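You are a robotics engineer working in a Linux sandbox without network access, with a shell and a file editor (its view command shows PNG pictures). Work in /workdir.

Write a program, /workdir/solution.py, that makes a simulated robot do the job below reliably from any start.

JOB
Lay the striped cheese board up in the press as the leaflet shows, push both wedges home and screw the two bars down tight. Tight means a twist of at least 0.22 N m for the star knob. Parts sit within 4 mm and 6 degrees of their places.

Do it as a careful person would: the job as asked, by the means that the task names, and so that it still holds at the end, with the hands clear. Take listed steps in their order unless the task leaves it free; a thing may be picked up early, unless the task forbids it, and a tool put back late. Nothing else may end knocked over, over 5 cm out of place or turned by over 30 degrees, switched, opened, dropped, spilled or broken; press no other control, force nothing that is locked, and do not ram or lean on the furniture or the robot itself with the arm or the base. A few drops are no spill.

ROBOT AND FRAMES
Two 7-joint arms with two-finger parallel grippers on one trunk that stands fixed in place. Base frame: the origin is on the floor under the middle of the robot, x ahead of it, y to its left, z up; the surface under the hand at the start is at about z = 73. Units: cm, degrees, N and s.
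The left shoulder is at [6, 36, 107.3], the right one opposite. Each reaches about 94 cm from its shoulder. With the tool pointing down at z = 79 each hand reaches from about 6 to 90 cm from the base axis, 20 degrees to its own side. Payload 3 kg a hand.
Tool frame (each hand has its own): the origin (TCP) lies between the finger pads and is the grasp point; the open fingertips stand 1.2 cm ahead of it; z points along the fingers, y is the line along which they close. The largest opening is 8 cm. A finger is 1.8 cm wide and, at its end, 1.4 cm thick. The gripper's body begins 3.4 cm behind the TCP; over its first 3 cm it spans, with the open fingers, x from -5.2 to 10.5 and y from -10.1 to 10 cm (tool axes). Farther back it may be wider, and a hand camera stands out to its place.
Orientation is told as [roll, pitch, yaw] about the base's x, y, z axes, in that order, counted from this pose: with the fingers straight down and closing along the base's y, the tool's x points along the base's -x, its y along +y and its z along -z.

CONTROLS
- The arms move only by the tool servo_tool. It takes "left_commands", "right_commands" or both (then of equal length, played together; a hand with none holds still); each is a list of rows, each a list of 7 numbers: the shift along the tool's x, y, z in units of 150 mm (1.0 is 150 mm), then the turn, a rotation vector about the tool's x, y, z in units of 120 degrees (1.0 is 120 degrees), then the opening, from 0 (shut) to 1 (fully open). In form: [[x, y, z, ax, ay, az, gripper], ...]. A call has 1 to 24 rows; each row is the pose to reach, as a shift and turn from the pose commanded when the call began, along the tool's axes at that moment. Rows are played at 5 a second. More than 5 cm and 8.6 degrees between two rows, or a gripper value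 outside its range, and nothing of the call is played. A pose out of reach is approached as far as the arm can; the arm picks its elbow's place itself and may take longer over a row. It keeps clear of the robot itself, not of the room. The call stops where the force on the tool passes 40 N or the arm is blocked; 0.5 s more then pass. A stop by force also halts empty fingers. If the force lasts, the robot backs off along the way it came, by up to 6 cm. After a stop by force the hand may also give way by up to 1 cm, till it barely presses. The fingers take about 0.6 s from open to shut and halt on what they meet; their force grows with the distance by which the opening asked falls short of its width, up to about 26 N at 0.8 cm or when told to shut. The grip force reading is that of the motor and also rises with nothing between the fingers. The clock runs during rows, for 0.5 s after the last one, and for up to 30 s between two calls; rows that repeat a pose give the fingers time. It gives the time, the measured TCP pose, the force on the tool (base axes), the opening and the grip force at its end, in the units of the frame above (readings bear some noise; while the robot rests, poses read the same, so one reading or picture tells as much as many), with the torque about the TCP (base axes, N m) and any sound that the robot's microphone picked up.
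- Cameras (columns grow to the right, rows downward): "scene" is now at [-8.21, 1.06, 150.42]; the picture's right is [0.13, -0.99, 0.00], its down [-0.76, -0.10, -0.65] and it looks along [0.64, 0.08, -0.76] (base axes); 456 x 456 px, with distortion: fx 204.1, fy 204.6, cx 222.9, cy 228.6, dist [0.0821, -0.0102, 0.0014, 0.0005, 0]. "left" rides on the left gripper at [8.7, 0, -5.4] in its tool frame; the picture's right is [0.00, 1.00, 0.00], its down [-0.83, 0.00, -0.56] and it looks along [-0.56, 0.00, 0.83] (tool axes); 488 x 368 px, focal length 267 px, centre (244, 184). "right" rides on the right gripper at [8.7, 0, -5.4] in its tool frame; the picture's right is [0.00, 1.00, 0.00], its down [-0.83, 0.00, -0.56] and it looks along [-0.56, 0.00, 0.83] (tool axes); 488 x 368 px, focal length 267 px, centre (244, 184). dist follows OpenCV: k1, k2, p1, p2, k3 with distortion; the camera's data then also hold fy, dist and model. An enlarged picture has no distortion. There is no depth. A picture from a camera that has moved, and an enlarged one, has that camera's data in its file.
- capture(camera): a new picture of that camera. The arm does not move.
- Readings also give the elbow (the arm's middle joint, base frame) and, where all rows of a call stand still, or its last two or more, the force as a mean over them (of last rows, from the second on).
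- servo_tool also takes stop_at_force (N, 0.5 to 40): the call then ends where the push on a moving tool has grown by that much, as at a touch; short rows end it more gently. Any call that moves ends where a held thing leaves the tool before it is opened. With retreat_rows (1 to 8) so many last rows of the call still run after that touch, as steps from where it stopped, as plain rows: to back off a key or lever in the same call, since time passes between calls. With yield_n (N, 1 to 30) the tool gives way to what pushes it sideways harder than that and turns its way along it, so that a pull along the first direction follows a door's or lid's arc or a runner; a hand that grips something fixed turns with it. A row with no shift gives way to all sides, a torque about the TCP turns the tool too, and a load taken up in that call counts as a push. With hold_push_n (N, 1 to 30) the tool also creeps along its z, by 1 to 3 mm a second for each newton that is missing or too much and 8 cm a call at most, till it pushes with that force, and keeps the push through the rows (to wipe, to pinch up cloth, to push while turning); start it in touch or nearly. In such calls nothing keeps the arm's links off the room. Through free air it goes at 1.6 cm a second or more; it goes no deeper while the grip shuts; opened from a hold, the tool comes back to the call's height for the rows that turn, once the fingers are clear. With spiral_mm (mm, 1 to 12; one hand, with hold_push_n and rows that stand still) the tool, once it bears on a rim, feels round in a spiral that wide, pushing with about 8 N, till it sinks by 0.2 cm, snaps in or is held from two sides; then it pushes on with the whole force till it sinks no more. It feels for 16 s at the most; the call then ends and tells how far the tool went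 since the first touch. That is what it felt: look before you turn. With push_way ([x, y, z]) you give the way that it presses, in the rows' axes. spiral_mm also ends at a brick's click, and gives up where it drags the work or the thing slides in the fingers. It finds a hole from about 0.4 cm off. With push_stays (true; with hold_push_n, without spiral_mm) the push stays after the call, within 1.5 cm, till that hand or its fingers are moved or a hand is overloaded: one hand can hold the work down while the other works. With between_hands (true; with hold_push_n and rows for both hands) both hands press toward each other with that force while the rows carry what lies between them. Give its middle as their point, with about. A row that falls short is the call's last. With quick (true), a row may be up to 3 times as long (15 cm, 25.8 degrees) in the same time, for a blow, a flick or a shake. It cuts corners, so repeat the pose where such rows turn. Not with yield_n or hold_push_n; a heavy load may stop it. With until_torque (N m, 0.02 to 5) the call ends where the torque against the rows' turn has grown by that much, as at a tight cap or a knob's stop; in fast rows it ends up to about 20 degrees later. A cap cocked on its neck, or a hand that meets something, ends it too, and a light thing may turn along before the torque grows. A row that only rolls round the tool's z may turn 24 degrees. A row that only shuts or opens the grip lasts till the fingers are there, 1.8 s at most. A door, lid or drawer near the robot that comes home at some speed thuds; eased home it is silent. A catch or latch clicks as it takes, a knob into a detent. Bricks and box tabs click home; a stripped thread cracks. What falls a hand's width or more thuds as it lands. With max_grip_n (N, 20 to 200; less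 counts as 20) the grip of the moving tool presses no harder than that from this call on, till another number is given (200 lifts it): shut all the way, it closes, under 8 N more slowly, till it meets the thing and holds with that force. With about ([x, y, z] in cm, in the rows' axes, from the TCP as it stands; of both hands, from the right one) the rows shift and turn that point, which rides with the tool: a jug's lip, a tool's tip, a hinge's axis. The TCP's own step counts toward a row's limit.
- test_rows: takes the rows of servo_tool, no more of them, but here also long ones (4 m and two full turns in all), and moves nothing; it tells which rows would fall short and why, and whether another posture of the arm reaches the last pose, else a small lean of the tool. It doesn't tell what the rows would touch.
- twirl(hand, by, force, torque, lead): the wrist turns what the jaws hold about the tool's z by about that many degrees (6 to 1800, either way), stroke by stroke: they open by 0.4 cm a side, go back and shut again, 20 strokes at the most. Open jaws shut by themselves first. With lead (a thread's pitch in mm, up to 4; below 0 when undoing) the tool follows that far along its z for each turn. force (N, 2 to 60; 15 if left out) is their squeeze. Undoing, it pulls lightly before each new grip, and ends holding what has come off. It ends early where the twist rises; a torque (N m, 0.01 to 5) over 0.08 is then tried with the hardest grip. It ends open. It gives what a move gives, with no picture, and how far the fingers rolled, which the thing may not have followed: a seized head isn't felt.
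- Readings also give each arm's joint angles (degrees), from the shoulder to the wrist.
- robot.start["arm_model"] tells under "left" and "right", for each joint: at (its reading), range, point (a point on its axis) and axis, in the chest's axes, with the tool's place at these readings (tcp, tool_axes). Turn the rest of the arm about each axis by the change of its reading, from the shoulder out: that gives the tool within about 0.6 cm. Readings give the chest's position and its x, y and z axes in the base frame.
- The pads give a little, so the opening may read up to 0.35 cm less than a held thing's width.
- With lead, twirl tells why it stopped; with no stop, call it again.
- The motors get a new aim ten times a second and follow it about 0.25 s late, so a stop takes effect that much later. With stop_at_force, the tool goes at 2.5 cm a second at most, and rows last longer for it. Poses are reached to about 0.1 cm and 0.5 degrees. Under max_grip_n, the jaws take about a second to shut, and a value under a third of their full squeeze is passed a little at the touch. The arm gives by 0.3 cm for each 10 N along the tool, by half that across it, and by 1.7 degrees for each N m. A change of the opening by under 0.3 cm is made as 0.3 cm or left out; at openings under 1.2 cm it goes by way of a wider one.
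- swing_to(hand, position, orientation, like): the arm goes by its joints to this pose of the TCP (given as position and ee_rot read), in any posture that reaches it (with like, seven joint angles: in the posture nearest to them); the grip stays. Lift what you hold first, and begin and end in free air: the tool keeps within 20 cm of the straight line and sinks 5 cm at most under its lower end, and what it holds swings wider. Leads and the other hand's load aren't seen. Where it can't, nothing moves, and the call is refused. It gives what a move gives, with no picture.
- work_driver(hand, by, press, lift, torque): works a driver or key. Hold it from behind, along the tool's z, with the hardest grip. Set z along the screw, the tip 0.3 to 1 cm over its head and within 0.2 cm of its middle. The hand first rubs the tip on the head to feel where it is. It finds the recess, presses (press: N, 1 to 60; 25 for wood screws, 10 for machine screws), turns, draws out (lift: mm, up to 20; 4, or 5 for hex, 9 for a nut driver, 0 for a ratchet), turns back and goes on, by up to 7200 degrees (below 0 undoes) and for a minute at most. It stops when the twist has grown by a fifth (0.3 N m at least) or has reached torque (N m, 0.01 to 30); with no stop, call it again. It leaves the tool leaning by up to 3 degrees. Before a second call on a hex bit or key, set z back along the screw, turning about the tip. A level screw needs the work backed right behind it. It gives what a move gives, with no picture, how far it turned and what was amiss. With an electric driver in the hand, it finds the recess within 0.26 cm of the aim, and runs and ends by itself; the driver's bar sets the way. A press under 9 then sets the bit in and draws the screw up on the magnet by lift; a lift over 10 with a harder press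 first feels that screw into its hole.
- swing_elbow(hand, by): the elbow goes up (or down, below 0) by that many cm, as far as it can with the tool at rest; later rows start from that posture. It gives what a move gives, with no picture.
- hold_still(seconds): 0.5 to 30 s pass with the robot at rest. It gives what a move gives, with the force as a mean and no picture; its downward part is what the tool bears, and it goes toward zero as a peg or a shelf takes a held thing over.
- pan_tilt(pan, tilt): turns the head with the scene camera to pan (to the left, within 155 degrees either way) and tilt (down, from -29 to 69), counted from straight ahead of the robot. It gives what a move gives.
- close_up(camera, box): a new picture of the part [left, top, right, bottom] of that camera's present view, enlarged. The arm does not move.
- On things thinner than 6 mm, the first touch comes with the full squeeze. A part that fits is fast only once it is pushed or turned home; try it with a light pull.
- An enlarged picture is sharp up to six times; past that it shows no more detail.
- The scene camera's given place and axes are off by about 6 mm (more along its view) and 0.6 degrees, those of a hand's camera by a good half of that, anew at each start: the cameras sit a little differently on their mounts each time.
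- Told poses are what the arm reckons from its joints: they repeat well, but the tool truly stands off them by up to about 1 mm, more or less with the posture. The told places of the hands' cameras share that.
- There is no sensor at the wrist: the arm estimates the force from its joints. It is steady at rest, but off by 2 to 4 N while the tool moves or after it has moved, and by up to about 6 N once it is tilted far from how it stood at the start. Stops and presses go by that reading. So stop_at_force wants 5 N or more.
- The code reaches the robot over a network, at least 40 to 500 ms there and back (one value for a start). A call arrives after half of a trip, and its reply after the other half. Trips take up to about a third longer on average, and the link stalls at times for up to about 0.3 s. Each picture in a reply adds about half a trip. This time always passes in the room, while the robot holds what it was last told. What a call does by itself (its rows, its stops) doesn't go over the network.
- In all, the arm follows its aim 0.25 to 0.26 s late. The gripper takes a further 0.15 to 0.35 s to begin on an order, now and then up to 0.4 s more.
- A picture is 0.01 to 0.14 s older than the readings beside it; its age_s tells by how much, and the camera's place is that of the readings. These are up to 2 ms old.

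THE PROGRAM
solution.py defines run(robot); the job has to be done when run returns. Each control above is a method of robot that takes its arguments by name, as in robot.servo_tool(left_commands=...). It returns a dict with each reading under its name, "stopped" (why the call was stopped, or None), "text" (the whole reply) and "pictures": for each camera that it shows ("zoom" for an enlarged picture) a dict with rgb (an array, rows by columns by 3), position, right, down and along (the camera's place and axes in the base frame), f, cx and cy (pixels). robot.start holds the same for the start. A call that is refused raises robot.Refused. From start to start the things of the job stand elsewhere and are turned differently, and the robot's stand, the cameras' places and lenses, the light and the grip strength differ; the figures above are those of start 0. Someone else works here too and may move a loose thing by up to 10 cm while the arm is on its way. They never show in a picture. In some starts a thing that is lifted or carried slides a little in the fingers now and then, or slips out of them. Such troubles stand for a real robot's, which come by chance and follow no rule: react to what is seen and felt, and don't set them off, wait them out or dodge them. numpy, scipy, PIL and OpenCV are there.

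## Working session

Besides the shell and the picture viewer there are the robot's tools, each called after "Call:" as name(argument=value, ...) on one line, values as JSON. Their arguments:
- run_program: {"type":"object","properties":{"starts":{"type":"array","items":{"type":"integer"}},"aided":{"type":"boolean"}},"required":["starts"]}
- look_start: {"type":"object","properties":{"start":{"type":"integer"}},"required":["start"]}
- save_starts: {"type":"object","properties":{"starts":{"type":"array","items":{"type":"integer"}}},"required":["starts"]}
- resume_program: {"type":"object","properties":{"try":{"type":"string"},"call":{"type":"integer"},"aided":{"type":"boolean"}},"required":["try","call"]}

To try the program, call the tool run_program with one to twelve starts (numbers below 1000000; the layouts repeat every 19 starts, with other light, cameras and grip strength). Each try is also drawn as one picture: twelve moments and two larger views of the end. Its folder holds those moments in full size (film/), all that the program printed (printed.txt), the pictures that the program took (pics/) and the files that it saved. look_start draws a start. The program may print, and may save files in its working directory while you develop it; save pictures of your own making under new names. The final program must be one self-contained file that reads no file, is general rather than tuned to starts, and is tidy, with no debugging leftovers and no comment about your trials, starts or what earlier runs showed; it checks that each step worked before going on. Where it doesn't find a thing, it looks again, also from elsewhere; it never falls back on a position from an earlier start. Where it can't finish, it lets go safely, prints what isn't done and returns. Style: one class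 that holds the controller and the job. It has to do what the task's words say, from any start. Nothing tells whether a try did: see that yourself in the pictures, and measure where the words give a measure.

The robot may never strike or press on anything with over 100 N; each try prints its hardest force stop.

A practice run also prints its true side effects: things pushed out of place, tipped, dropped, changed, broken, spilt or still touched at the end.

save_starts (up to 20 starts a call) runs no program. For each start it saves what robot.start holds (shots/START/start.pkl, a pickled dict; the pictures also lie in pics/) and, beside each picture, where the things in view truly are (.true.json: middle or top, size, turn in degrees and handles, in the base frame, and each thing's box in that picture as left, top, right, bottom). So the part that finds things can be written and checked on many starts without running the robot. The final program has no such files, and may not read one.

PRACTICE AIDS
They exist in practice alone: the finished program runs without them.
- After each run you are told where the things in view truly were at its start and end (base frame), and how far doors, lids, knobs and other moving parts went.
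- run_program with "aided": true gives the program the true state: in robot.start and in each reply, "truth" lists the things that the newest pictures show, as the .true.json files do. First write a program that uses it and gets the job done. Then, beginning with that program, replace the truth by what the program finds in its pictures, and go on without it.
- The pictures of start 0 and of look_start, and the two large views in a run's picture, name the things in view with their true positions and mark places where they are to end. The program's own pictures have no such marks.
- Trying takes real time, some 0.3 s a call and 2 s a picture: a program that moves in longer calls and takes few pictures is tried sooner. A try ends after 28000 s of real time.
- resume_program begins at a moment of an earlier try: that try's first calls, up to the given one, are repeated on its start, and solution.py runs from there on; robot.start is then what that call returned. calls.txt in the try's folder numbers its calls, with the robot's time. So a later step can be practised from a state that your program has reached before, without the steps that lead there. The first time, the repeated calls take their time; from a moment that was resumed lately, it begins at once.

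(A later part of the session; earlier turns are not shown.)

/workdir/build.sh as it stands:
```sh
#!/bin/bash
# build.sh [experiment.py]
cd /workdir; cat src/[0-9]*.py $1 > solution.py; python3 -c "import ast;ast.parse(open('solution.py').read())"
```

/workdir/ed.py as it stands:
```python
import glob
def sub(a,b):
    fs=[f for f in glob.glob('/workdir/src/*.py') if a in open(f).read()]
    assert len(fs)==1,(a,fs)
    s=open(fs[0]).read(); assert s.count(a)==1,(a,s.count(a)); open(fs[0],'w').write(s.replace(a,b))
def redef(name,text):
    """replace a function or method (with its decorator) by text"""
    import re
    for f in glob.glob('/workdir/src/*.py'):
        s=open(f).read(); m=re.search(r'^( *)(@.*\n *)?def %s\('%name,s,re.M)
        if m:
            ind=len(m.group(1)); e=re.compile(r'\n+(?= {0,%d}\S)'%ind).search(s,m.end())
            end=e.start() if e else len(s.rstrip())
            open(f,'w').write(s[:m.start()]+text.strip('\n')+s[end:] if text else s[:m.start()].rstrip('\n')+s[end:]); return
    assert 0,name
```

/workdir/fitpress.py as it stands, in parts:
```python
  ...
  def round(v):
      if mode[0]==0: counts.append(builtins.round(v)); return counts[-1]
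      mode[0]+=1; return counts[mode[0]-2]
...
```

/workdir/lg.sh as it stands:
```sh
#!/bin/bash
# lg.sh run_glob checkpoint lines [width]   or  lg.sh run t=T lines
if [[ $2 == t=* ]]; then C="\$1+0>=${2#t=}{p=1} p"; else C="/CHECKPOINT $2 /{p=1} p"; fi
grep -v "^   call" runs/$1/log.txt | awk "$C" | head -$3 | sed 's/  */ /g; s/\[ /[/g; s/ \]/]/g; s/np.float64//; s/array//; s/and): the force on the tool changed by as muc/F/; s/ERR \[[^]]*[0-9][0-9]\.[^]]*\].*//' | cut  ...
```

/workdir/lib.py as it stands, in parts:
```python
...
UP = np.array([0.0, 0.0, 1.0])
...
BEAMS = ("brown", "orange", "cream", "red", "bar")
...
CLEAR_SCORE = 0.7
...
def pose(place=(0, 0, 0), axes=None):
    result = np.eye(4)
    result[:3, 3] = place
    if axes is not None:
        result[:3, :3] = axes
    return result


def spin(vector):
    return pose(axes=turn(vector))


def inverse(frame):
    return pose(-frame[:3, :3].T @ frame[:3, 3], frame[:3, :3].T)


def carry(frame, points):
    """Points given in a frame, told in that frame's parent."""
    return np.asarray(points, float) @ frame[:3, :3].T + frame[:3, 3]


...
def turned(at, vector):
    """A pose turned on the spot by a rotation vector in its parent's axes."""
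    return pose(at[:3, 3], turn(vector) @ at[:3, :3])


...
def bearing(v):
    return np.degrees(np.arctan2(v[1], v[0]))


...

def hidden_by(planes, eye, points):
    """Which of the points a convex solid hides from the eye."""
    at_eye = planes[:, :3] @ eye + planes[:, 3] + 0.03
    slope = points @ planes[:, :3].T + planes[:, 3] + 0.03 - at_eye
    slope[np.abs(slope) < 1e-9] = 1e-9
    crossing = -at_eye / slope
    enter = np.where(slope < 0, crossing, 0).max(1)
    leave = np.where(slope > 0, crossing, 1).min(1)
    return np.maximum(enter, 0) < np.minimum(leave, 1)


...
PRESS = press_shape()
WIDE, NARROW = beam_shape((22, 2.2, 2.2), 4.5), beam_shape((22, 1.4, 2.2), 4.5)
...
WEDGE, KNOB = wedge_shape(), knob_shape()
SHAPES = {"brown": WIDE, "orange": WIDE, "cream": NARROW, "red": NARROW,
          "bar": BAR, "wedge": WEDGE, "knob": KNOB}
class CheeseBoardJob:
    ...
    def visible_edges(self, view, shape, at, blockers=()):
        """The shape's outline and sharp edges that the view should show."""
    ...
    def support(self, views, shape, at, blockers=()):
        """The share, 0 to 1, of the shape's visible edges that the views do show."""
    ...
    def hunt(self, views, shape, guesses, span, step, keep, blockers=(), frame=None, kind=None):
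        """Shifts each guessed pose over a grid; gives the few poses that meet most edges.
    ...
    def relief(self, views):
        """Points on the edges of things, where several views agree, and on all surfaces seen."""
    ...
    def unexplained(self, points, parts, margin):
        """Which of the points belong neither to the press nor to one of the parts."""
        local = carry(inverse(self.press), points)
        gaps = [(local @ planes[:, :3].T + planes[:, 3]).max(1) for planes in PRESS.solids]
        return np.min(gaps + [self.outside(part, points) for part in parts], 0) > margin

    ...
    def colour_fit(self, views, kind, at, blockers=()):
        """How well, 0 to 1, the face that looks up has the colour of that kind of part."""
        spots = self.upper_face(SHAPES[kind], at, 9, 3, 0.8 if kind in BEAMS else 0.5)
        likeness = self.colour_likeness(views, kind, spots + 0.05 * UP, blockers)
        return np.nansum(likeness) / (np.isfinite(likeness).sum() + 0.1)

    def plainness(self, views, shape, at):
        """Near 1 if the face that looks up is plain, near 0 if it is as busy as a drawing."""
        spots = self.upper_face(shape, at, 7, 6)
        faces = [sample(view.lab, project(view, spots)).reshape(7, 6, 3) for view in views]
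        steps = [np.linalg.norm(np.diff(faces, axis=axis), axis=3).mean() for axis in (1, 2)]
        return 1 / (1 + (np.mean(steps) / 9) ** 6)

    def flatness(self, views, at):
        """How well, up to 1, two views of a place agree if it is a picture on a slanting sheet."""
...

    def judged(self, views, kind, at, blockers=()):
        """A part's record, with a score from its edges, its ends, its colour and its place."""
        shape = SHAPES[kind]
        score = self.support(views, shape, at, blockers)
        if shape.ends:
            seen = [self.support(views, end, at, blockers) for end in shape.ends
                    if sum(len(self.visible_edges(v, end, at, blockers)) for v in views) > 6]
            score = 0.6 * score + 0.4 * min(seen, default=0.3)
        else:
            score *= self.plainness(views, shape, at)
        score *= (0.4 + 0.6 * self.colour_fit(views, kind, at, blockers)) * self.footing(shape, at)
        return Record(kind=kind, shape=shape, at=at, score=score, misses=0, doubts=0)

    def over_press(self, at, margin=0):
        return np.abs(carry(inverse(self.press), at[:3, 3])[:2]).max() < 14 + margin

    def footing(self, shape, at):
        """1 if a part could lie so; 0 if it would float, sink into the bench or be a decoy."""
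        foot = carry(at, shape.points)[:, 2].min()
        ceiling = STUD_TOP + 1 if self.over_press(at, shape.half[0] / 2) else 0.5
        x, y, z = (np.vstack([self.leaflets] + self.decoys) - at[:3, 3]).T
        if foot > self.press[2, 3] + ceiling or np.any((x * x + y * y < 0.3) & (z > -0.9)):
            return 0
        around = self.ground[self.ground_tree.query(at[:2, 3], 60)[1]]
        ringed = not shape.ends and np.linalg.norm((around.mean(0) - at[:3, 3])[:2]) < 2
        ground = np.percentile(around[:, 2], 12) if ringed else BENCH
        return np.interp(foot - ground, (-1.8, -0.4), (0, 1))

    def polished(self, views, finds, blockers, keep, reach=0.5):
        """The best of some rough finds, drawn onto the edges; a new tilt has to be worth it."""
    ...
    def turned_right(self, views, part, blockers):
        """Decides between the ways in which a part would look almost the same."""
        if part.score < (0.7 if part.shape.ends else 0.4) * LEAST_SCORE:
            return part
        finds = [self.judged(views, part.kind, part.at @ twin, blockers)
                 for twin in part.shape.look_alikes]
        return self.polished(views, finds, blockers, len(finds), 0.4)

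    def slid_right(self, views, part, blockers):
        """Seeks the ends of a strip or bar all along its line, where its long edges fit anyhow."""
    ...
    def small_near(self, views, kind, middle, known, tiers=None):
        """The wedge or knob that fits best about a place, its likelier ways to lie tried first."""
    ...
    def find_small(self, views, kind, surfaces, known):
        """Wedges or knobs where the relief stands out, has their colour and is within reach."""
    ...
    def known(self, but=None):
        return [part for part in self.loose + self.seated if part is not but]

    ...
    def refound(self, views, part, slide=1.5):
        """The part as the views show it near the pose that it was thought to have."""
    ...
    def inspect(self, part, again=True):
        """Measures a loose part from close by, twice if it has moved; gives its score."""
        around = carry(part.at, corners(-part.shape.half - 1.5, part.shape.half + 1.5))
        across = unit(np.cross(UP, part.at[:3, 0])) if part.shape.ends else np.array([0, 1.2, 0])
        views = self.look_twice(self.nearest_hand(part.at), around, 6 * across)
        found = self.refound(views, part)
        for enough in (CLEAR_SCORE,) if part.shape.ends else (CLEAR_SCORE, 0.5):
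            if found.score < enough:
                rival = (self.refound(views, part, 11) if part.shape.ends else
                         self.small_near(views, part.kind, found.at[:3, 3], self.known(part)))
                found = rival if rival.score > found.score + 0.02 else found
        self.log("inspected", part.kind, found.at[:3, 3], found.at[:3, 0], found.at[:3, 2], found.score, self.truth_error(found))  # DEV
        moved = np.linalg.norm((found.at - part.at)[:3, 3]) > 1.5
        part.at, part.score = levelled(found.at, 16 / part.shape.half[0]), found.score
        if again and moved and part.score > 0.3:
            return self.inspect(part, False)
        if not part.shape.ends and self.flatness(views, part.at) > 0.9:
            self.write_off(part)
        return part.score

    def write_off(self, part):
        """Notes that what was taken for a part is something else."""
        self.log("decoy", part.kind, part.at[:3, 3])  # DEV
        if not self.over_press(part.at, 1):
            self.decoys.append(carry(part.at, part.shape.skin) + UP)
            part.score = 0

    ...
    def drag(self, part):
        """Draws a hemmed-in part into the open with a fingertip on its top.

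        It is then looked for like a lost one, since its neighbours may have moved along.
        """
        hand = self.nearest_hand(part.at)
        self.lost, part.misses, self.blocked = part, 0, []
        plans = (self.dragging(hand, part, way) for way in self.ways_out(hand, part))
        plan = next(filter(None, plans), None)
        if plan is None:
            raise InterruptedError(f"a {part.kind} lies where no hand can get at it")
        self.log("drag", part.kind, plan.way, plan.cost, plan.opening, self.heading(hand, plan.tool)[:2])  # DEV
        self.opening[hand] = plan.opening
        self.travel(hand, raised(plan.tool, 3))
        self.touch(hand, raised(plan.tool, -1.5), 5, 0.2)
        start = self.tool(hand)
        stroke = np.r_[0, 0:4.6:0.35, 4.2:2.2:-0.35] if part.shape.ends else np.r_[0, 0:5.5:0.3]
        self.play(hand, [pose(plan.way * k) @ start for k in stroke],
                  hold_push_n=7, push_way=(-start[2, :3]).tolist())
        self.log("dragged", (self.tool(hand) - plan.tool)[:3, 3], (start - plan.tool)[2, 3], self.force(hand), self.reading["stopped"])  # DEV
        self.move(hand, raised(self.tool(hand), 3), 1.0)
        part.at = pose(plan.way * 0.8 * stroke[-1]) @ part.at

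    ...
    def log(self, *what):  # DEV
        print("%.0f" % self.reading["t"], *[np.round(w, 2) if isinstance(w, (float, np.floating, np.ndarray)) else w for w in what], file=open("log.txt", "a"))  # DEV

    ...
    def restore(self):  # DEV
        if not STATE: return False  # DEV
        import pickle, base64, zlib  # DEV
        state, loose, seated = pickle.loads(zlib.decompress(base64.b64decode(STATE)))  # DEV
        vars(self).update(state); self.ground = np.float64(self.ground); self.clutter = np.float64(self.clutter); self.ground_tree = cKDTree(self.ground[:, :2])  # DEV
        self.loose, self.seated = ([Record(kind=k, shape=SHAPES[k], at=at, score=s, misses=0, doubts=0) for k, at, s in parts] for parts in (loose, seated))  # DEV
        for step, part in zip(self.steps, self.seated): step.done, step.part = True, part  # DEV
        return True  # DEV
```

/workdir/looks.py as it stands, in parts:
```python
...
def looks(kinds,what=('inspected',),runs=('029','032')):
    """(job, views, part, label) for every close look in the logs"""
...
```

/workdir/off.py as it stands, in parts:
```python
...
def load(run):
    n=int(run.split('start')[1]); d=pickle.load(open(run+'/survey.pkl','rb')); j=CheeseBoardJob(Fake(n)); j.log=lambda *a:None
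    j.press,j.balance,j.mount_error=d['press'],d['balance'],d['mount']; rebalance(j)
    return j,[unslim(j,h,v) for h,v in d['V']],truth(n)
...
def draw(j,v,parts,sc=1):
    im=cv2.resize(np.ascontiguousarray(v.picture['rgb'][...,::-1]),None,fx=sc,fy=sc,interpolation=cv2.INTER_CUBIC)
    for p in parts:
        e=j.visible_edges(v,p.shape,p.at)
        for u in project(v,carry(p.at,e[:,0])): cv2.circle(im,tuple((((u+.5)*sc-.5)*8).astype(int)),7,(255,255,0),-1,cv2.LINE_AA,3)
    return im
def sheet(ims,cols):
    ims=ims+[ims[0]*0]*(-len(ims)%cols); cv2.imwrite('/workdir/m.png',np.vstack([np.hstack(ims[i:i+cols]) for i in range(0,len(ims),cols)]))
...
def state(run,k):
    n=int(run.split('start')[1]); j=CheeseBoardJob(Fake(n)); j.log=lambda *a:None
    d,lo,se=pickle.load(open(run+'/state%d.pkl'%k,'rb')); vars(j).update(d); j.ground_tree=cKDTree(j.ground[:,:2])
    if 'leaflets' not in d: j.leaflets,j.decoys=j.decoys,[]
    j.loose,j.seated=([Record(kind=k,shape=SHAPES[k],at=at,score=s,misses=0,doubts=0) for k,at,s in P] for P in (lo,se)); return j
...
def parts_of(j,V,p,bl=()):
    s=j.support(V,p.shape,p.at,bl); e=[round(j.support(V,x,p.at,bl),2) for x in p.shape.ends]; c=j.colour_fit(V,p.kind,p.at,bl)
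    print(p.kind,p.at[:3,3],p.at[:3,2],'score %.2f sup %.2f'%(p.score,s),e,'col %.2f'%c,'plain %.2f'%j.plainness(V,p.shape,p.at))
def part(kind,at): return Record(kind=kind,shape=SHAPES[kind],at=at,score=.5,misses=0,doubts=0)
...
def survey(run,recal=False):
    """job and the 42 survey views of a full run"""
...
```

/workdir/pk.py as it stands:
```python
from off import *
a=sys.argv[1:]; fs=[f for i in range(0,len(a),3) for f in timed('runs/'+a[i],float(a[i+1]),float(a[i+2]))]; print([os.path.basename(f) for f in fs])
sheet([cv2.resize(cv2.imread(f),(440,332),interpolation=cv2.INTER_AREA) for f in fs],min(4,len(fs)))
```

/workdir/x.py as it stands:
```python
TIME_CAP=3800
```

View /workdir/m.png

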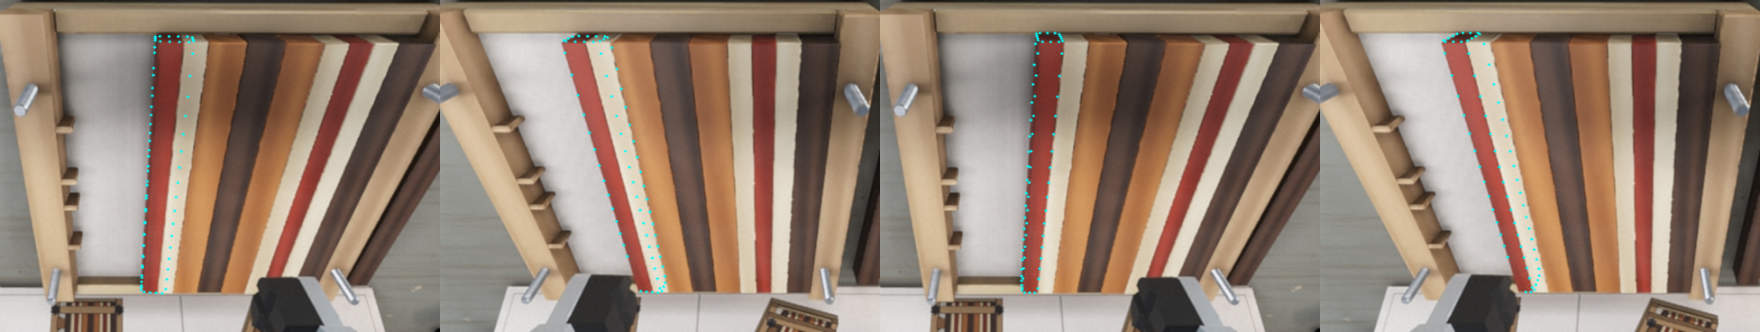

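```bash
cd /workdir && cat > t90.py <<'E'
from off import *
R=[]
for run in sys.argv[2:]:
    run='runs/'+run; j,V=survey(run); true=[p for p in j.loose if p.kind=='knob']; j.loose=[p for p in j.loose if p.kind!='knob']
    S=j.relief(V)[1]; SN=j.small_near
    def sn(views,kind,middle,known,tiers=None):
        q=SN(views,kind,middle,known,tiers)
        for p in [q]+([SN(views,kind,middle,known)] if tiers and q.score>.15 else []):
            R.append((min(np.linalg.norm((p.at-t.at)[:3,3]) for t in true),j.support(views,KNOB,p.at),j.colour_fit(views,'knob',p.at),j.plainness(views,KNOB,p.at),j.footing(KNOB,p.at),p.score,*p.at[:3,3]))
        return q
    j.small_near=sn; J=j.judged
    def judged(views,kind,at,bl=()):
        p=J(views,kind,at,bl); p.score=max(p.score,(j.support(views,KNOB,at,bl)-.25)*j.footing(KNOB,at)); return p
    j.judged=judged
    j.find_small(V,'knob',S,j.known())
np.save(sys.argv[1],R)
E
python3 t90.py ka 033_start125 033_start118 033_start114 & python3 t90.py kb 033_start116 033_start119 032_start110; wait; python3 -c "
import numpy as np
np.set_printoptions(precision=2,suppress=True,linewidth=200)
R=np.vstack([np.load('ka.npy'),np.load('kb.npy')]); P=R[R[:,0]>2]; T=R[R[:,0]<1]
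print(len(P),len(T)); print(P[np.argsort(-P[:,5])][:16]); print(np.sort(T[:,5])[:10],np.sort(T[:,1])[:10]); print((P[:,5]>.36).sum(), (P[:,1]*P[:,3]*P[:,4]*(.4+.6*P[:,2])>.36).sum())"
```

```text
239 132
[[ 22.26   0.43   0.65   1.     1.     0.42  67.77  33.61  75.68]
 [ 22.26   0.43   0.65   1.     1.     0.42  67.77  33.61  75.68]
 [ 15.06   0.4    0.52   1.     1.     0.41  74.14  38.19  75.5 ]
 [ 19.49   0.44   0.47   1.     1.     0.4   69.69  38.25  75.57]
 [  6.49   0.47   0.71   0.99   1.     0.38  67.48 -53.06  76.23]
 [  6.49   0.47   0.71   0.99   1.     0.38  67.48 -53.06  76.23]
 [  5.92   0.5    0.57   1.     1.     0.37  99.23  30.37  77.42]
 [  5.92   0.5    0.57   1.     1.     0.37  99.23  30.37  77.42]
 [ 26.37   0.44   0.49   1.     1.     0.34  60.44  33.67  74.9 ]
 [ 26.37   0.44   0.49   1.     1.     0.34  60.44  33.67  74.9 ]
 [ 26.34   0.39   0.42   1.     1.     0.34  60.46  33.68  74.78]
 [ 30.96   0.4    0.66   1.     1.     0.32  58.98  28.82  76.96]
 [ 15.33   0.37   0.76   1.     0.89   0.31  65.41 -32.36  74.99]
 [ 15.33   0.37   0.76   1.     0.89   0.31  65.41 -32.36  74.99]
 [  6.52   0.4    0.62   1.     1.     0.31  98.84  28.26  75.53]
 [  6.52   0.4    0.62   1.     1.     0.31  98.84  28.26  75.53]]
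[0.24 0.51 0.53 0.55 0.55 0.55 0.56 0.56 0.56 0.57] [0.34 0.53 0.54 0.6  0.6  0.6  0.6  0.6  0.62 0.62]
8 4
```

```bash
cd /workdir && cat > p.py <<'E'
from ed import *
redef('judged','''
    def judged(self, views, kind, at, blockers=()):
        """A part's record, with a score from its edges, its ends, its colour and its place.

        A glossy knob may pass by its edges alone, since glare spoils its colour.
        """
        shape = SHAPES[kind]
        edges = self.support(views, shape, at, blockers)
        if shape.ends:
            seen = [self.support(views, end, at, blockers) for end in shape.ends
                    if sum(len(self.visible_edges(v, end, at, blockers)) for v in views) > 6]
            score = 0.6 * edges + 0.4 * min(seen, default=0.3)
        else:
            score = edges * self.plainness(views, shape, at)
        score *= 0.4 + 0.6 * self.colour_fit(views, kind, at, blockers)
        if shape is KNOB:
            score = max(score, edges - 0.25)
        core = carry(at, shape.points * (1 - 0.35 / shape.half))
        sunk = np.any([beyond(planes, core) < 0 for planes in blockers], 0)
        score *= self.footing(shape, at) * (1 - 0.5 * np.mean(sunk))
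        return Record(kind=kind, shape=shape, at=at, score=score, misses=0, doubts=0)
''')
sub("gaps = [(local @ planes[:, :3].T + planes[:, 3]).max(1) for planes in PRESS.solids]","gaps = [beyond(planes, local) for planes in PRESS.solids]")
sub("def hidden_by(",'''def beyond(planes, points):
    """How far points lie outside a convex solid."""
    return (points @ planes[:, :3].T + planes[:, 3]).max(1)


def hidden_by(''')
sub("hold_push_n=7, push_way=(-start[2, :3]).tolist())","hold_push_n=7, push_way=(-start[2, :3]).tolist(), stop_at_force=20)")
E
python3 p.py; cat > t89.py <<'E'
from looks import *
for j,V,p,lab in looks(('knob',),runs=['033_start125']):
    if lab.split()[1] in('1872','1902','2060'): parts_of(j,V,j.small_near(V,'knob',np.array([38,-2,74.9]),j.known()))
for j,V,p,lab in looks(('red',),('confirm','inspected'),runs=['033_start118']):
    if lab.split()[1] in('615','619'): parts_of(j,V,j.refound(V,p))
n=0
for j,V,p,lab in looks(BEAMS+('wedge','knob'),('confirm',),runs=['033']):
    q=j.refound(V,p); n+=1
    if abs(q.score-p.score)>.06: print(lab,p.score,round(q.score,2),(q.at-p.at)[:3,3],q.at[:3,2])
print(n)
E
python3 t89.py | sed 's/np.float64//g'; cat src/30_motion.py | sed -n 1,120p | grep -n -A24 "def play"
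cat > solution.py <<'E'
def run(robot):
    r=robot.servo_tool(left_commands=[[0.02*k,0,0,0,0,0,1] for k in range(8)],hold_push_n=7,push_way=[0,0,1],stop_at_force=20)
    print(r["stopped"],r["t"],r["left_position"],robot.start["left_position"])
E
```

```text
knob [37.78 -3.17 74.56] [-0.23  0.77  0.6 ] score 0.56 sup 0.81 [] col 0.44 plain 0.32
knob [37.79 -3.18 74.61] [-0.23  0.77  0.6 ] score 0.56 sup 0.81 [] col 0.46 plain 0.37
knob [37.79 -3.17 74.61] [-0.23  0.77  0.6 ] score 0.55 sup 0.80 [] col 0.44 plain 0.31
red [66.26 -7.66 77.82] [-0.   -0.04  1.  ] score 0.67 sup 0.65 [(0.59), (0.45)] col 0.97 plain 1.00
red [66.26 -7.66 77.94] [ 0.01 -0.   -1.  ] score 0.69 sup 0.71 [(0.78), (0.5)] col 0.95 plain 1.00
033_start115 1152 confirm knob 0.3 0.5 [-0.07 -0.09  0.05] [-0. -0.  1.]
155
83:    def play(self, hand, poses, **options):
84-        """Runs through the poses; False if the robot stopped or fell short on the way."""
85-        while poses:
86-            poses = self.line(hand, self.tool(hand), poses[0], 4.8) + poses[1:]
87-            now, poses = poses[:24], poses[24:]
88-            steps = [inverse(self.tool(hand)) @ goal for goal in now]
89-            rows = [np.r_[s[:3, 3] / 15, turn_of(s) / 120, self.opening[hand] / WIDEST].tolist()
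90-                    for s in steps]
91-            self.reading = self.robot.servo_tool(**{hand + "_commands": rows}, **options)
92-            if self.reading["stopped"] or not close(self.tool(hand), now[-1], 1.0, 3):
93-                return False
94-        return True
95-
96-    def move(self, hand, goal, step=4.0, **options):
97-        return self.play(hand, self.line(hand, self.tool(hand), goal, step), **options)
98-
99-    def settle(self, hand, goal):
100-        """Goes to a pose in free air and takes out what error is left."""
101-        for _ in range(3):
102-            if not close(self.tool(hand), goal, 0.04, 0.18):
103-                self.move(hand, goal, 1.5)
104-        if not close(self.tool(hand), goal, 0.3, 1.5):
105-            raise InterruptedError(f"the {hand} arm falls short")
106-
107-    def jaws(self, hand, opening, **options):
```

Call:
run_program(starts=[0], aided=true)

```text
start 0: the program ran to its end; ended at 2 s after 1 calls; force stops 0; side effects: none; picture: runs/034_start0/film.png
truly, at the start (base frame, cm): brown hardwood strip middle [68.5, 23.8, 75.3], turned -91.0 degrees; cream hardwood strip middle [68.8, -20.6, 75.3], turned -89.0 degrees; red hardwood strip middle [69.1, 33.0, 75.3], turned -90.0 degrees; cream hardwood strip middle [45.5, 40.1, 74.7], turned -164.0 degrees; orange hardwood strip middle [68.8, -11.4, 75.3], turned -89.0 degrees; brown hardwood strip middle [69.1, -25.2, 75.3], turned -90.0 degrees; orange hardwood strip middle [68.5, 42.2, 75.3], turned -91.0 degrees; cream hardwood strip middle [43.4, -17.0, 74.1], turned -179.0 degrees; red hardwood strip middle [69.1, -29.8, 75.3], turned -90.0 degrees; cream hardwood strip middle [68.5, 46.8, 75.3], turned -91.0 degrees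; brown hardwood strip middle [68.8, 37.6, 75.3], turned -89.0 degrees; oak wedge middle [87.6, -32.1, 76.5], turned -4.0 degrees; oak wedge middle [84.3, -39.8, 76.2], turned 40.0 degrees; clamping bar middle [53.0, 36.2, 75.4], turned -90.0 degrees; clamping bar middle [49.2, -23.3, 75.4], turned -93.0 degrees; star knob middle [87.6, 50.2, 75.3], turned -138.0 degrees
truly, at the end (base frame, cm): brown hardwood strip middle [68.5, 23.8, 75.3], turned -91.0 degrees; cream hardwood strip middle [68.8, -20.6, 75.3], turned -89.0 degrees; red hardwood strip middle [69.1, 33.0, 75.3], turned -90.0 degrees; cream hardwood strip middle [45.5, 40.1, 74.7], turned -164.0 degrees; orange hardwood strip middle [68.8, -11.4, 75.3], turned -89.0 degrees; brown hardwood strip middle [69.1, -25.2, 75.3], turned -90.0 degrees; orange hardwood strip middle [68.5, 42.2, 75.3], turned -91.0 degrees; cream hardwood strip middle [43.4, -17.0, 74.1], turned -179.0 degrees; red hardwood strip middle [69.1, -29.8, 75.3], turned -90.0 degrees; cream hardwood strip middle [68.5, 46.8, 75.3], turned -91.0 degrees; brown hardwood strip middle [68.8, 37.6, 75.3], turned -89.0 degrees; oak wedge middle [87.6, -32.1, 76.5], turned -4.0 degrees; oak wedge middle [84.3, -39.8, 76.2], turned 40.0 degrees; clamping bar middle [53.0, 36.2, 75.4], turned -90.0 degrees; clamping bar middle [49.2, -23.3, 75.4], turned -93.0 degrees; star knob middle [87.6, 50.2, 75.3], turned -138.0 degrees
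None 2.2 [59.62, 31.8, 106.72] [61.64, 31.88, 108.32]
```

```bash
cd /workdir && ./build.sh x.py; cat > odd.py <<'E'
import glob,re,sys
for f in sorted(g for p in sys.argv[1:] for g in glob.glob('runs/%s*/log.txt'%p)):
    ev=[]; t0=0; kind='ready'; odd=False
    def flush(t):
        if odd: print(f[5:-8].replace('_start','_'),t0,kind,'(%d s)'%(t-t0),' '.join(ev)[:330])
    for l in open(f):
        w=l.split('ERR')[0].split()
        if len(w)<2 or not w[0].isdigit(): continue
        t=int(w[0])
        if w[1]=='STEP' or w[1:3]==['CHECKPOINT','19']: flush(t); ev=[]; t0=t; kind=w[2]; odd=False
        if w[1] in('inspected','confirm'): s=float(w[-1]); ev.append('%s%d'%(w[1][0],s*100)); odd|=s<.45 and kind!='ready'
        if w[1]=='last': s=float(l.split(']')[1].split()[0]); ev.append('l%d'%(s*100))
        if w[1]=='TROUBLE': ev.append('['+('slip' if 'left the tool' in l or 'slipped' in l else 'moved' if 'not where' in l else ' '.join(w[3:8]))+']'); odd=True
        if w[1] in('drag','searching','put','handover','down','not'): ev.append(w[1][:6]); odd|=ev.count('down')>1 or w[1] in('drag','not')
    flush(t)
E
python3 odd.py 033
```

```text
033_114 546 cream (164 s) i72 l50 [slip] search i41 i52 l56 down c43 i67 l71 down c70
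033_114 791 cream (81 s) i64 l35 [moved] i53 l46 down down c66
033_114 918 wedge (162 s) i77 l51 [slip] search i74 i74 l61 put put i81 l63 down c73
033_114 1954 knob (247 s) i72 l49 put [slip] search i76 i76 l80 put i64 l62 down c68
033_115 780 wedge (109 s) i81 l35 [moved] i82 l45 put i77 l56 down c78
033_115 984 knob (251 s) i77 l67 down c30 search i76 i79 c72
033_116 331 cream (123 s) i72 l62 [slip] search i61 l57 handov down c64
033_116 725 cream (154 s) i78 l6 [moved] i20 search i77 l71 [slip] search i73 l69 handov down c52
033_116 1137 bar (89 s) i73 l75 [slip] search i75 l75 down c76
033_116 1226 bar (59 s) i35 l30 [moved] i36 l26 down c67
033_118 558 red (338 s) i73 l53 down c68 i72 drag search i68 drag search i59 l41 [fingers find no room round] i66 l42 [fingers find no room round] i67 drag search i65 l51 handov down c68
033_119 923 wedge (168 s) i86 l66 put [slip] search i87 l53 put i74 l77 down c74
033_119 1195 knob (291 s) i56 l67 put [slip] put [slip] search i69 i80 l52 put put i60 l67 down c70
033_119 1905 knob (590 s) i79 drag search i53 i51 drag search i64 i73 drag search i45 i45 l21 [moved] i43 drag search i76 i77 l68 put i64 l30 [moved] i63 l31 put i57 l70 down c46
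033_123 289 red (91 s) i73 l1 [moved] i5 search i70 l66 down c75
033_123 652 red (98 s) i75 drag search i70 l65 down c71
033_123 1416 knob (224 s) i75 l35 [moved] i76 l43 put i64 l57 down c70
033_123 1640 knob (284 s) i74 l39 put i74 l68 down put i75 l66 down down c55
033_125 916 bar (58 s) i71 l72 down down c75
033_125 974 bar (61 s) i79 l78 down down c66
033_125 1225 knob (232 s) i74 l52 put i79 l39 down down c64
033_125 1457 knob (302 s) i71 drag search i46 i60 l47 put i79 l71 down c75
033_125 1759 knob (1142 s) i55 drag search i72 i72 l56 put i23 search i24 search i25 search i28 search i23 search i24 search i26 i14 search i23 search search i25 search i23 search i24 search i26 search i23 search i24
033_126 174 brown (76 s) i72 l4 [moved] i72 i71 l77 down c42
033_126 619 red (186 s) i75 l61 [slip] search i66 l53 [slip] search i64 l51 [slip] search i66 l50 handov down c46
033_126 964 wedge (115 s) i76 l36 [moved] i73 l35 put i89 l84 down c82
033_126 1367 knob (310 s) i72 l54 [knob is stuck] i53 l38 put [slip] search i71 i65 l63 put i83 l68 down c71
033_126 2115 19 (399 s) i85 i84 i83 i84 i82 i84 not i82 not i82
```

```bash
cd /workdir && F="grep -v joints\|straighten\|searching"; ./lg.sh 033_start126 t=620 34 140 | $F; echo; ./lg.sh 033_start114 t=547 26 140 | $F; echo; ./lg.sh 033_start116 t=1227 8 140 | $F; echo; grep "wrung\|twirl" runs/033_start126/log.txt | tail -22 | sed 's/  */ /g; s/\[[^]]*\] -*[0-9.]* / /' | cut -c1-70
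```

```text
625 inspected red [69.1 -29.82 75.32] [1. -0. -0.] [0. 0.01 1.] 0.75 ERR [-0. -0.02 0.02] yaw -90.0 tilt 0
628 last look right [0.01 0.01 -0.] 0.61 cost 1.13 rot [-0.3, -0.3, 0.1] grip [-4.5 0. 0.62]
634 closed 1.36 1.4 [0. 0.05 -0.04]
637 load 1.36 [0.73] [-0.02 0. 0.06] [0. -0.27 0.09] ERR [0.03 -0.04 -0.05] yaw -90.0 tilt 0
639 TROUBLE stopped in row 6 (right hand): the held thing left the tool; the commanded pose is now the measured one
654 found red [66.66 -30.55 74.89] -9 90 0.73
660 inspected red [66.6 -30.55 74.89] [0.99 -0.15 0.] [-0.15 -0.99 0.01] 0.66 ERR [-0. -0.05 -0.01] yaw -4.0 tilt 90
664 last look right [0.02 0. -0.] 0.53 cost 30.37 rot [-0.1, -0.1, -8.4] grip [-4.5 0. 0.77]
670 closed 2.14 2.2 [0.02 0.04 0.01]
672 load 2.14 [0.74] [-0.04 -0. 0.02] [-0. -0. 0.17] ERR [0.01 -0. -0.07] yaw -179.0 tilt 90
673 TROUBLE stopped in row 4 (right hand): the held thing left the tool; the commanded pose is now the measured one
688 found red [66.53 -30.41 74.87] -10 92 0.74
695 inspected red [66.5 -30.43 74.88] [0.99 -0.17 0.] [-0.17 -0.99 0.01] 0.64 ERR [-0. -0.03 -0.02] yaw -4.0 tilt 90
698 last look right [0.02 -0.01 0.] 0.51 cost 30.37 rot [-0.1, -0.2, -9.7] grip [-4.5 0. 0.77]
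704 closed 2.14 2.2 [0.02 -0.07 -0.01]
706 load 2.14 [0.7] [-0.05 0. 0.02] [0. 0.06 -0.3] ERR [-0.01 -0.02 -0.08] yaw -179.0 tilt 90
708 TROUBLE stopped in row 4 (right hand): the held thing left the tool; the commanded pose is now the measured one
723 found red [64.73 -32.69 74.88] -16 92 0.77
729 inspected red [64.7 -32.71 74.86] [0.96 -0.28 0.] [-0.28 -0.96 0.03] 0.66 ERR [0. -0.01 -0.04] yaw 177.0 tilt 90
732 last look right [0.03 0. 0.] 0.5 cost 30.44 rot [-0.2, 0.0, -16.4] grip [-4.5 0. 0.77]
739 closed 2.14 2.2 [-0.02 0.04 -0.04]
741 load 2.14 [0.75] [-0. -0. 0.01] [-0. 0.23 0.16] ERR [0.1 -0.01 -0.04] yaw 40.0 tilt 90

555 inspected cream [45.63 40.25 74.58] [-0.26 0.96 -0.05] [-0.23 -0.01 0.97] 0.72 ERR [0.13 0.15 -0.12] yaw -164.0 tilt 11
560 last look left [-0.04 -0.05 0.] 0.5 cost 3.88 rot [-4.5, 2.9, 105.2] grip [-3. 0. 1.17]
566 closed 1.34 1.4 [-0.03 -0.04 0.02]
570 TROUBLE the cream slipped out
587 found cream [45.51 39.9 74.01] -78 11 0.77
598 inspected cream [43.28 -10.55 74.07] [-0.02 1. 0.] [0.02 0. -1.] 0.41 ERR [-0.12 6.45 -0.03] yaw -179.0 tilt 0
602 inspected cream [43.44 -19.17 74.07] [-0.02 1. 0.] [0.02 0. -1.] 0.52 ERR [0.04 -2.17 -0.03] yaw -179.0 tilt 0
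607 last look right [0.01 0. -0.] 0.57 cost 1.81 rot [0.0, 0.1, 91.2] grip [-1. 0. 0.62]
613 closed 1.34 1.4 [0.01 -0.02 0.]
615 load 1.34 [0.5] [-0. 0.01 -0.] [0. 0.24 0.] ERR [0.05 -2.19 -0.03] yaw -179.0 tilt 0
620 load 1.34 [0.41] [-0.25 -0. 0.4] [0. 3.92 -0.01] ERR [-1.92 -0.05 -0.1] yaw 90.0 tilt 4
620 aim right [-0.05 -0.02 0.] -0.04 0.73 True
626 down 0.24 [-0.05 -0.03] [1.3 -0.7 -0.8] hand): the force on the tool changed by as mu
626 load 1.34 [0.49] [0. 0.01 0.] [0. -0.74 0.07] ERR [-1.86 0.05 -0.36] yaw 90.0 tilt 3
640 pushed right [0.05 -0.05 -0.09] [-0.1 -2. -1.8] True
647 press right [66.32 6.3 76.9] -0.07 0.75
647 confirm cream [1.6 0.08 0.16] [0.34 -1.01 0.55] 0.43 ERR [-1.69 0.1 -0.6] yaw 90.0 tilt 3
658 inspected cream [68.02 3.81 78.55] [1. 0. 0.06] [-0.06 -0.01 1.] 0.67 ERR [0.02 0.11 -0.05] yaw 90.0 tilt 3
667 last look left [0.02 -0.04 0.] 0.71 cost 15.1 rot [0.1, 3.7, -179.9] grip [-4.5 0. 1.57]
672 closed 1.33 1.4 [0.01 0.09 0.01]
674 load 1.33 [0.72] [0.02 0. -0.01] [-0. 0.03 -0.02] ERR [0.05 0.05 -0.09] yaw 90.0 tilt 4

1236 inspected bar [53.4 -34.2 75.98] [-0. -1. 0.] [-0.91 0. -0.42] 0.35 ERR [0.4 -0.4 0.58] yaw -90.0 tilt 0
1241 last look right [-0.01 -0.01 -0.] 0.3 cost 29.37 rot [0.0, 0.1, 89.9] grip [-6.2 0. 0.82]
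1241 TROUBLE the bar is not where it was
1246 inspected bar [53.4 -34.25 75.96] [0. -1. -0.01] [-0.91 0. -0.42] 0.36 ERR [0.4 -0.45 0.56] yaw -90.0 tilt 0
1251 last look right [-0.02 -0.02 0.] 0.26 cost 30.19 rot [0.1, -0.4, 89.9] grip [-7.7 0. 0.82]
1257 closed 2.56 2.4 [0.03 0.05 0.04]
1259 load 2.56 [0.67] [-0.47 0.03 0.42] [0. 0.32 0.08] ERR [0.04 0. 0.04] yaw -90.0 tilt 0

2055 twirl 740.0  None
2105 twirl 740.0  None
2162 twirl 242.0  the twist at the wrist rose to the torque asked for
2167 wrung -0.13 [0.32 0.25 0.28]
2208 twirl 142.0  the twist at the wrist rose to the torque asked for
2213 wrung -0.26 [0.21 0.41 0.38]
2260 twirl 203.0  the twist at the wrist rose to the torque asked for
2265 wrung -0.11 [0.13 0.3 0.5 ]
2304 twirl 125.0  the twist at the wrist rose to the torque asked for
2309 wrung -0.24 [0.28 0.46 0.38]
2343 twirl 12.0  the twist at the wrist rose to the torque asked for
2350 wrung -0.05 [0.21 0.34 0.18 0.37]
2385 twirl 2.0  the twist at the wrist rose to the torque asked for
2395 not wrung -0.02 [ 0.25 0.05 0.3 0. 0.26 -0.01 0.28 0.01]
2407 twirl 2.0  the twist at the wrist rose to the torque asked for
2413 wrung -0.19 [0.27 0.35 0.11 0.5 ]
2447 twirl 1.0  the twist at the wrist rose to the torque asked for
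2457 not wrung 0.02 [0.24 0.29 0.21 0.24 0.16 0.22 0.17 0.36]
2469 twirl 0.0  the twist at the wrist rose to the torque asked for
2474 wrung -0.01 [0.21 0.49 0.09]
2509 twirl 1.0  the twist at the wrist rose to the torque asked for
2514 wrung -0.12 [0.31 0.34 0.29]
```

```bash
cd /workdir && python3 pk.py 033_start116 1227 1240
```

```text
['840_zoom.png', '842_zoom.png']
```

View /workdir/m.png

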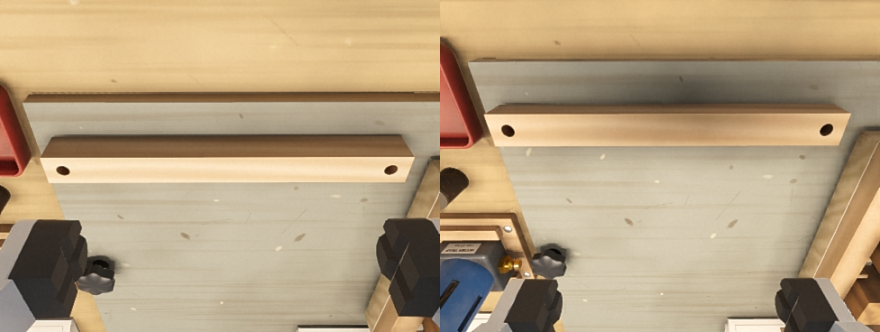

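```bash
cd /workdir && cat > t88.py <<'E'
from looks import *
ims=[]
for j,V,p,lab in looks(BEAMS,runs=['033_start114']):
    if lab.split()[1] not in('598','602'): continue
    T=p.at.copy(); T[:3,3]=(43.4,-17,74.1); t=j.polished(V,[j.judged(V,'cream',T)],(),1); parts_of(j,V,t); parts_of(j,V,j.judged(V,'cream',p.at))
    G=j.hunt(V,p.shape.tips,[p.at@pose((x,0,0)) for x in range(-12,13,2)],(1,0,0),.125,13,(),p.at)
    print([(round((inverse(T)@g)[0,3],1),round(j.judged(V,p.kind,g).score,2)) for g in G])
    print([(q.kind,q.at[:3,3],q.score) for q in state('runs/033_start114',7).loose if q.at[0,3]<56])
    ims+=[cv2.resize(draw(j,v,[p]),(440,332)) for v in V]
sheet(ims,4)
E
python3 t88.py | sed 's/np.float64//g'; grep "cream" runs/033_start114/log.txt | head -7 | cut -c1-130
```

```text
cream [ 43.42 -16.93  74.05] [ 0.02  0.   -1.  ] score 0.00 sup 0.88 [(0.59), (0.65)] col 0.95 plain 1.00
cream [ 43.28 -10.55  74.07] [ 0.02  0.   -1.  ] score 0.41 sup 0.69 [(0.11), (0.0)] col 0.85 plain 1.00
[((0.1), (0.0)), ((9.5), (0.34)), ((9.5), (0.34)), ((6.5), (0.41)), ((15.6), (0.21)), ((-6.0), (0.44)), ((11.7), (0.27)), ((18.2), (0.16)), ((15.2), (0.24)), ((-1.9), (0.42)), ((-3.8), (0.45)), ((5.2), (0.4)), ((3.1), (0.0))]
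[('bar', array([53.07, 36.32, 75.31]), (0.8151698414346417)), ('bar', array([ 49.18, -23.22,  75.34]), (0.8115133722625856)), ('cream', array([ 43.49, -16.91,  74.05]), (0.7794693091401486)), ('cream', array([45.61, 40.22, 74.7 ]), (0.7562337187445008))]
cream [ 43.4  -16.95  74.07] [ 0.02  0.   -1.  ] score 0.00 sup 0.91 [(0.0), (0.71)] col 0.97 plain 1.00
cream [ 43.44 -19.17  74.07] [ 0.02  0.   -1.  ] score 0.51 sup 0.79 [(0.0), (0.11)] col 0.97 plain 1.00
[((0.1), (0.0)), ((-14.8), (0.26)), ((-11.0), (0.36)), ((-4.7), (0.41)), ((-12.5), (0.32)), ((-1.3), (0.49)), ((-8.5), (0.39)), ((-6.9), (0.4)), ((9.0), (0.24)), ((5.2), (0.35)), ((2.3), (0.0)), ((4.7), (0.36)), ((7.1), (0.3))]
[('bar', array([53.07, 36.32, 75.31]), (0.8151698414346417)), ('bar', array([ 49.18, -23.22,  75.34]), (0.8115133722625856)), ('cream', array([ 43.49, -16.91,  74.05]), (0.7794693091401486)), ('cream', array([45.61, 40.22, 74.7 ]), (0.7562337187445008))]
129 found cream [68.55 46.95 75.24] 179 1 0.79
129 found cream [ 43.49 -16.91  74.05] 91 173 0.78
129 found cream [45.61 40.22 74.7 ] 105 15 0.76
129 found cream [ 68.79 -20.55  75.27] -179 2 0.74
237 STEP cream [0.  8.3 1.1]
243 inspected cream [68.53 46.95 75.27] [-1.    0.01 -0.  ] [-0.   -0.01  1.  ] 0.78 ERR [ 0.03  0.15 -0.03] yaw -91.0 tilt 0
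287 confirm cream [ 0.04  0.   -0.02] [ 1.78 -0.15  0.07] 0.71 ERR [-0.    0.13 -0.  ] yaw -90.0 tilt 0
```

View /workdir/m.png

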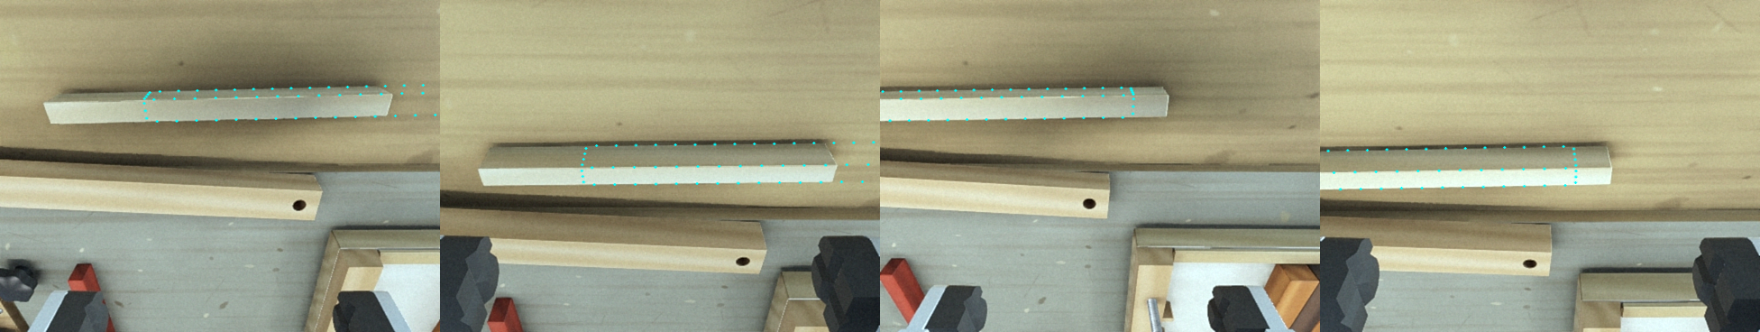

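```bash
cd /workdir && grep -h -B1 " decoy " runs/033_start114/log.txt | cut -c1-120; grep " decoy " runs/03[23]*/log.txt runs/029*/log.txt | sed 's/runs.//; s/.log.txt//; s/  */ /g; s/decoy //' | tr '\n' ';' | cut -c1-1500; python3 -c "
from off import *
j=state('runs/033_start114',7); print([d.mean(0) for d in j.decoys]); L=j.leaflets; print(L.min(0),L.max(0)); print(j.footing(NARROW,pose((43.42,-16.93,74.05))))"
```

```text
172 inspected wedge [ 45.37 -15.55  74.83] [-1.   -0.03 -0.08] [-0.08 -0.03  1.  ] 0.45 ERR [-42.23  16.55  -1.67] yaw -
172 decoy wedge [ 45.37 -15.55  74.83]
032_start96:2372 knob [101.55 32.22 74.39];032_start96:2541 knob [101.35 31.71 75.36];032_start96:2844 knob [101.94 37.85 75.02];032_start96:2851 knob [102.86 34.59 74.03];033_start114:172 wedge [ 45.37 -15.55 74.83];033_start125:2312 knob [80.1 23.14 75.91];
[array([ 45.49, -15.55,  75.62])]
[ 80.94 -89.95  73.  ] [95.58 26.95 97.  ]
0
```

```bash
cd /workdir && grep -n "decoys" src/*.py | cut -c1-150; cat > p.py <<'E'
from ed import *
sub('''    def footing(self, shape, at):
        """1 if a part could lie so; 0 if it would float, sink into the bench or be a decoy."""
''','''    def footing(self, shape, at):
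        """1 if a part could lie so; 0 if it would float, sink into the bench or be a decoy."""
        decoys = [carry(decoy, shape.skin) + UP for kind, decoy in self.decoys
                  if SHAPES[kind] is shape]
''')
sub("np.vstack([self.leaflets] + self.decoys)","np.vstack([self.leaflets] + decoys)")
sub("self.decoys.append(carry(part.at, part.shape.skin) + UP)","self.decoys.append((part.kind, part.at))")
redef('refound','''
    def refound(self, views, part, slide=1.5, roll=0):
        """The part as the views show it near the pose that it was thought to have."""
        blockers = self.blockers(views, carry(part.at, part.shape.skin), self.known(part))
        guesses = [turned(part.at @ spin((roll, 0, 0)), UP * k * 20 / part.shape.half[0])
                   for k in range(-3, 3)]
        near = self.hunt(views, part.shape, guesses, (slide, 1.5, 0.5), 0.25, 2, blockers,
                         spin(UP * bearing(part.at[:3, 0])))
        finds = [self.judged(views, part.kind, at, blockers) for at in [part.at] + near]
        found = self.slid_right(views, self.polished(views, finds, blockers, 3, 0.35), blockers)
        return self.turned_right(views, found, blockers)
''')
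sub('''        for enough in (CLEAR_SCORE,) if part.shape.ends else (CLEAR_SCORE, 0.5):
            if found.score < enough:
                rival = (self.refound(views, part, 11) if part.shape.ends else
''','''        for enough, roll in ((CLEAR_SCORE, 0), (0.55, 30), (0.5, -30)):
            if found.score < enough:
                rival = (self.refound(views, part, 11, roll) if part.shape.ends else
''')
E
python3 p.py; cat >> off.py <<'E'
_state=state
def state(run,k):
    j=_state(run,k); j.decoys=[d for d in j.decoys if isinstance(d,tuple)]; return j
E
cat > t91.py <<'E'
from looks import *
FL=[]
for j,V,p,lab in looks(BEAMS+('knob','wedge'),runs=sys.argv[1:]):
    if not p.shape.ends:
        if p.score>.5: FL.append((round(float(j.flatness(V,p.at)),2),lab[4:17],p.kind))
    elif p.score<.6:
        j.look_twice=lambda *a:V; j.truth_error=lambda p:''; s,at=p.score,p.at; j.inspect(p,False)
        if abs(p.score-s)>.04: print(lab[4:],s,round(p.score,2),(p.at-at)[:3,3],p.at[2,:3])
print(sorted(FL)[-6:])
E
python3 t91.py 033 > a.txt & python3 t91.py 032 029; wait; cat a.txt
```

```text
src/30_motion.py:15:        self.leaflets, self.decoys = np.zeros((0, 3)), []
src/50_survey.py:111:        x, y, z = (np.vstack([self.leaflets] + self.decoys) - at[:3, 3]).T
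src/65_pick.py:53:            self.decoys.append(carry(part.at, part.shape.skin) + UP)
src/70_job.py:308:                step.searched, self.decoys = True, []
src/89_dev.py:14:        state = {k: getattr(self, k) for k in ("mount_error", "balance", "press", "ground", "far_edge", "clutter", "decoys", "leaflet
start13 1191 inspected bar 0.47 0.78 [-0.4  -0.01  0.1 ] [-0. -0. -1.]
start38 656 inspected red 0.15 0.72 [15.34 -1.71 -0.13] [ 0. -0.  1.]
start107 397 inspected cream 0.33 0.79 [ 4.07 -0.06 -0.  ] [-0.  0.  1.]
start109 247 inspected cream 0.16 0.22 [-0.24 -1.52  0.64] [-0.   -0.46  0.89]
start109 752 inspected cream 0.58 0.81 [ 0.   -0.17  0.03] [-0.  0.  1.]
[(0.6, 'start53 1725 ', 'knob'), (0.61, 'start31 1856 ', 'knob'), (0.61, 'start52 982 i', 'wedge'), (0.73, 'start38 188 i', 'wedge'), (0.74, 'start38 924 i', 'wedge'), (0.79, 'start98 1691 ', 'knob')]
start114 598 inspected cream 0.41 0.74 [ 0.14 -6.38 -0.02] [-0. -0. -1.]
start114 602 inspected cream 0.52 0.81 [-0.04  2.22 -0.  ] [ 0.  0. -1.]
start116 743 inspected cream 0.2 0.79 [-0.86 -1.64 -0.19] [ 0.  0. -1.]
start116 1236 inspected bar 0.35 0.71 [-0.29  0.41 -0.56] [ 0. -0. -1.]
start116 1246 inspected bar 0.36 0.69 [-0.29  0.46 -0.54] [-0.  0. -1.]
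start118 713 inspected red 0.59 0.51 [ 0.  0. -0.] [-0.01  1.    0.01]
[(0.62, 'start125 1827', 'knob'), (0.63, 'start119 2299', 'knob'), (0.67, 'start119 1334', 'knob'), (0.68, 'start114 183 ', 'wedge'), (0.72, 'start114 988 ', 'wedge'), (0.98, 'start114 164 ', 'wedge')]
```

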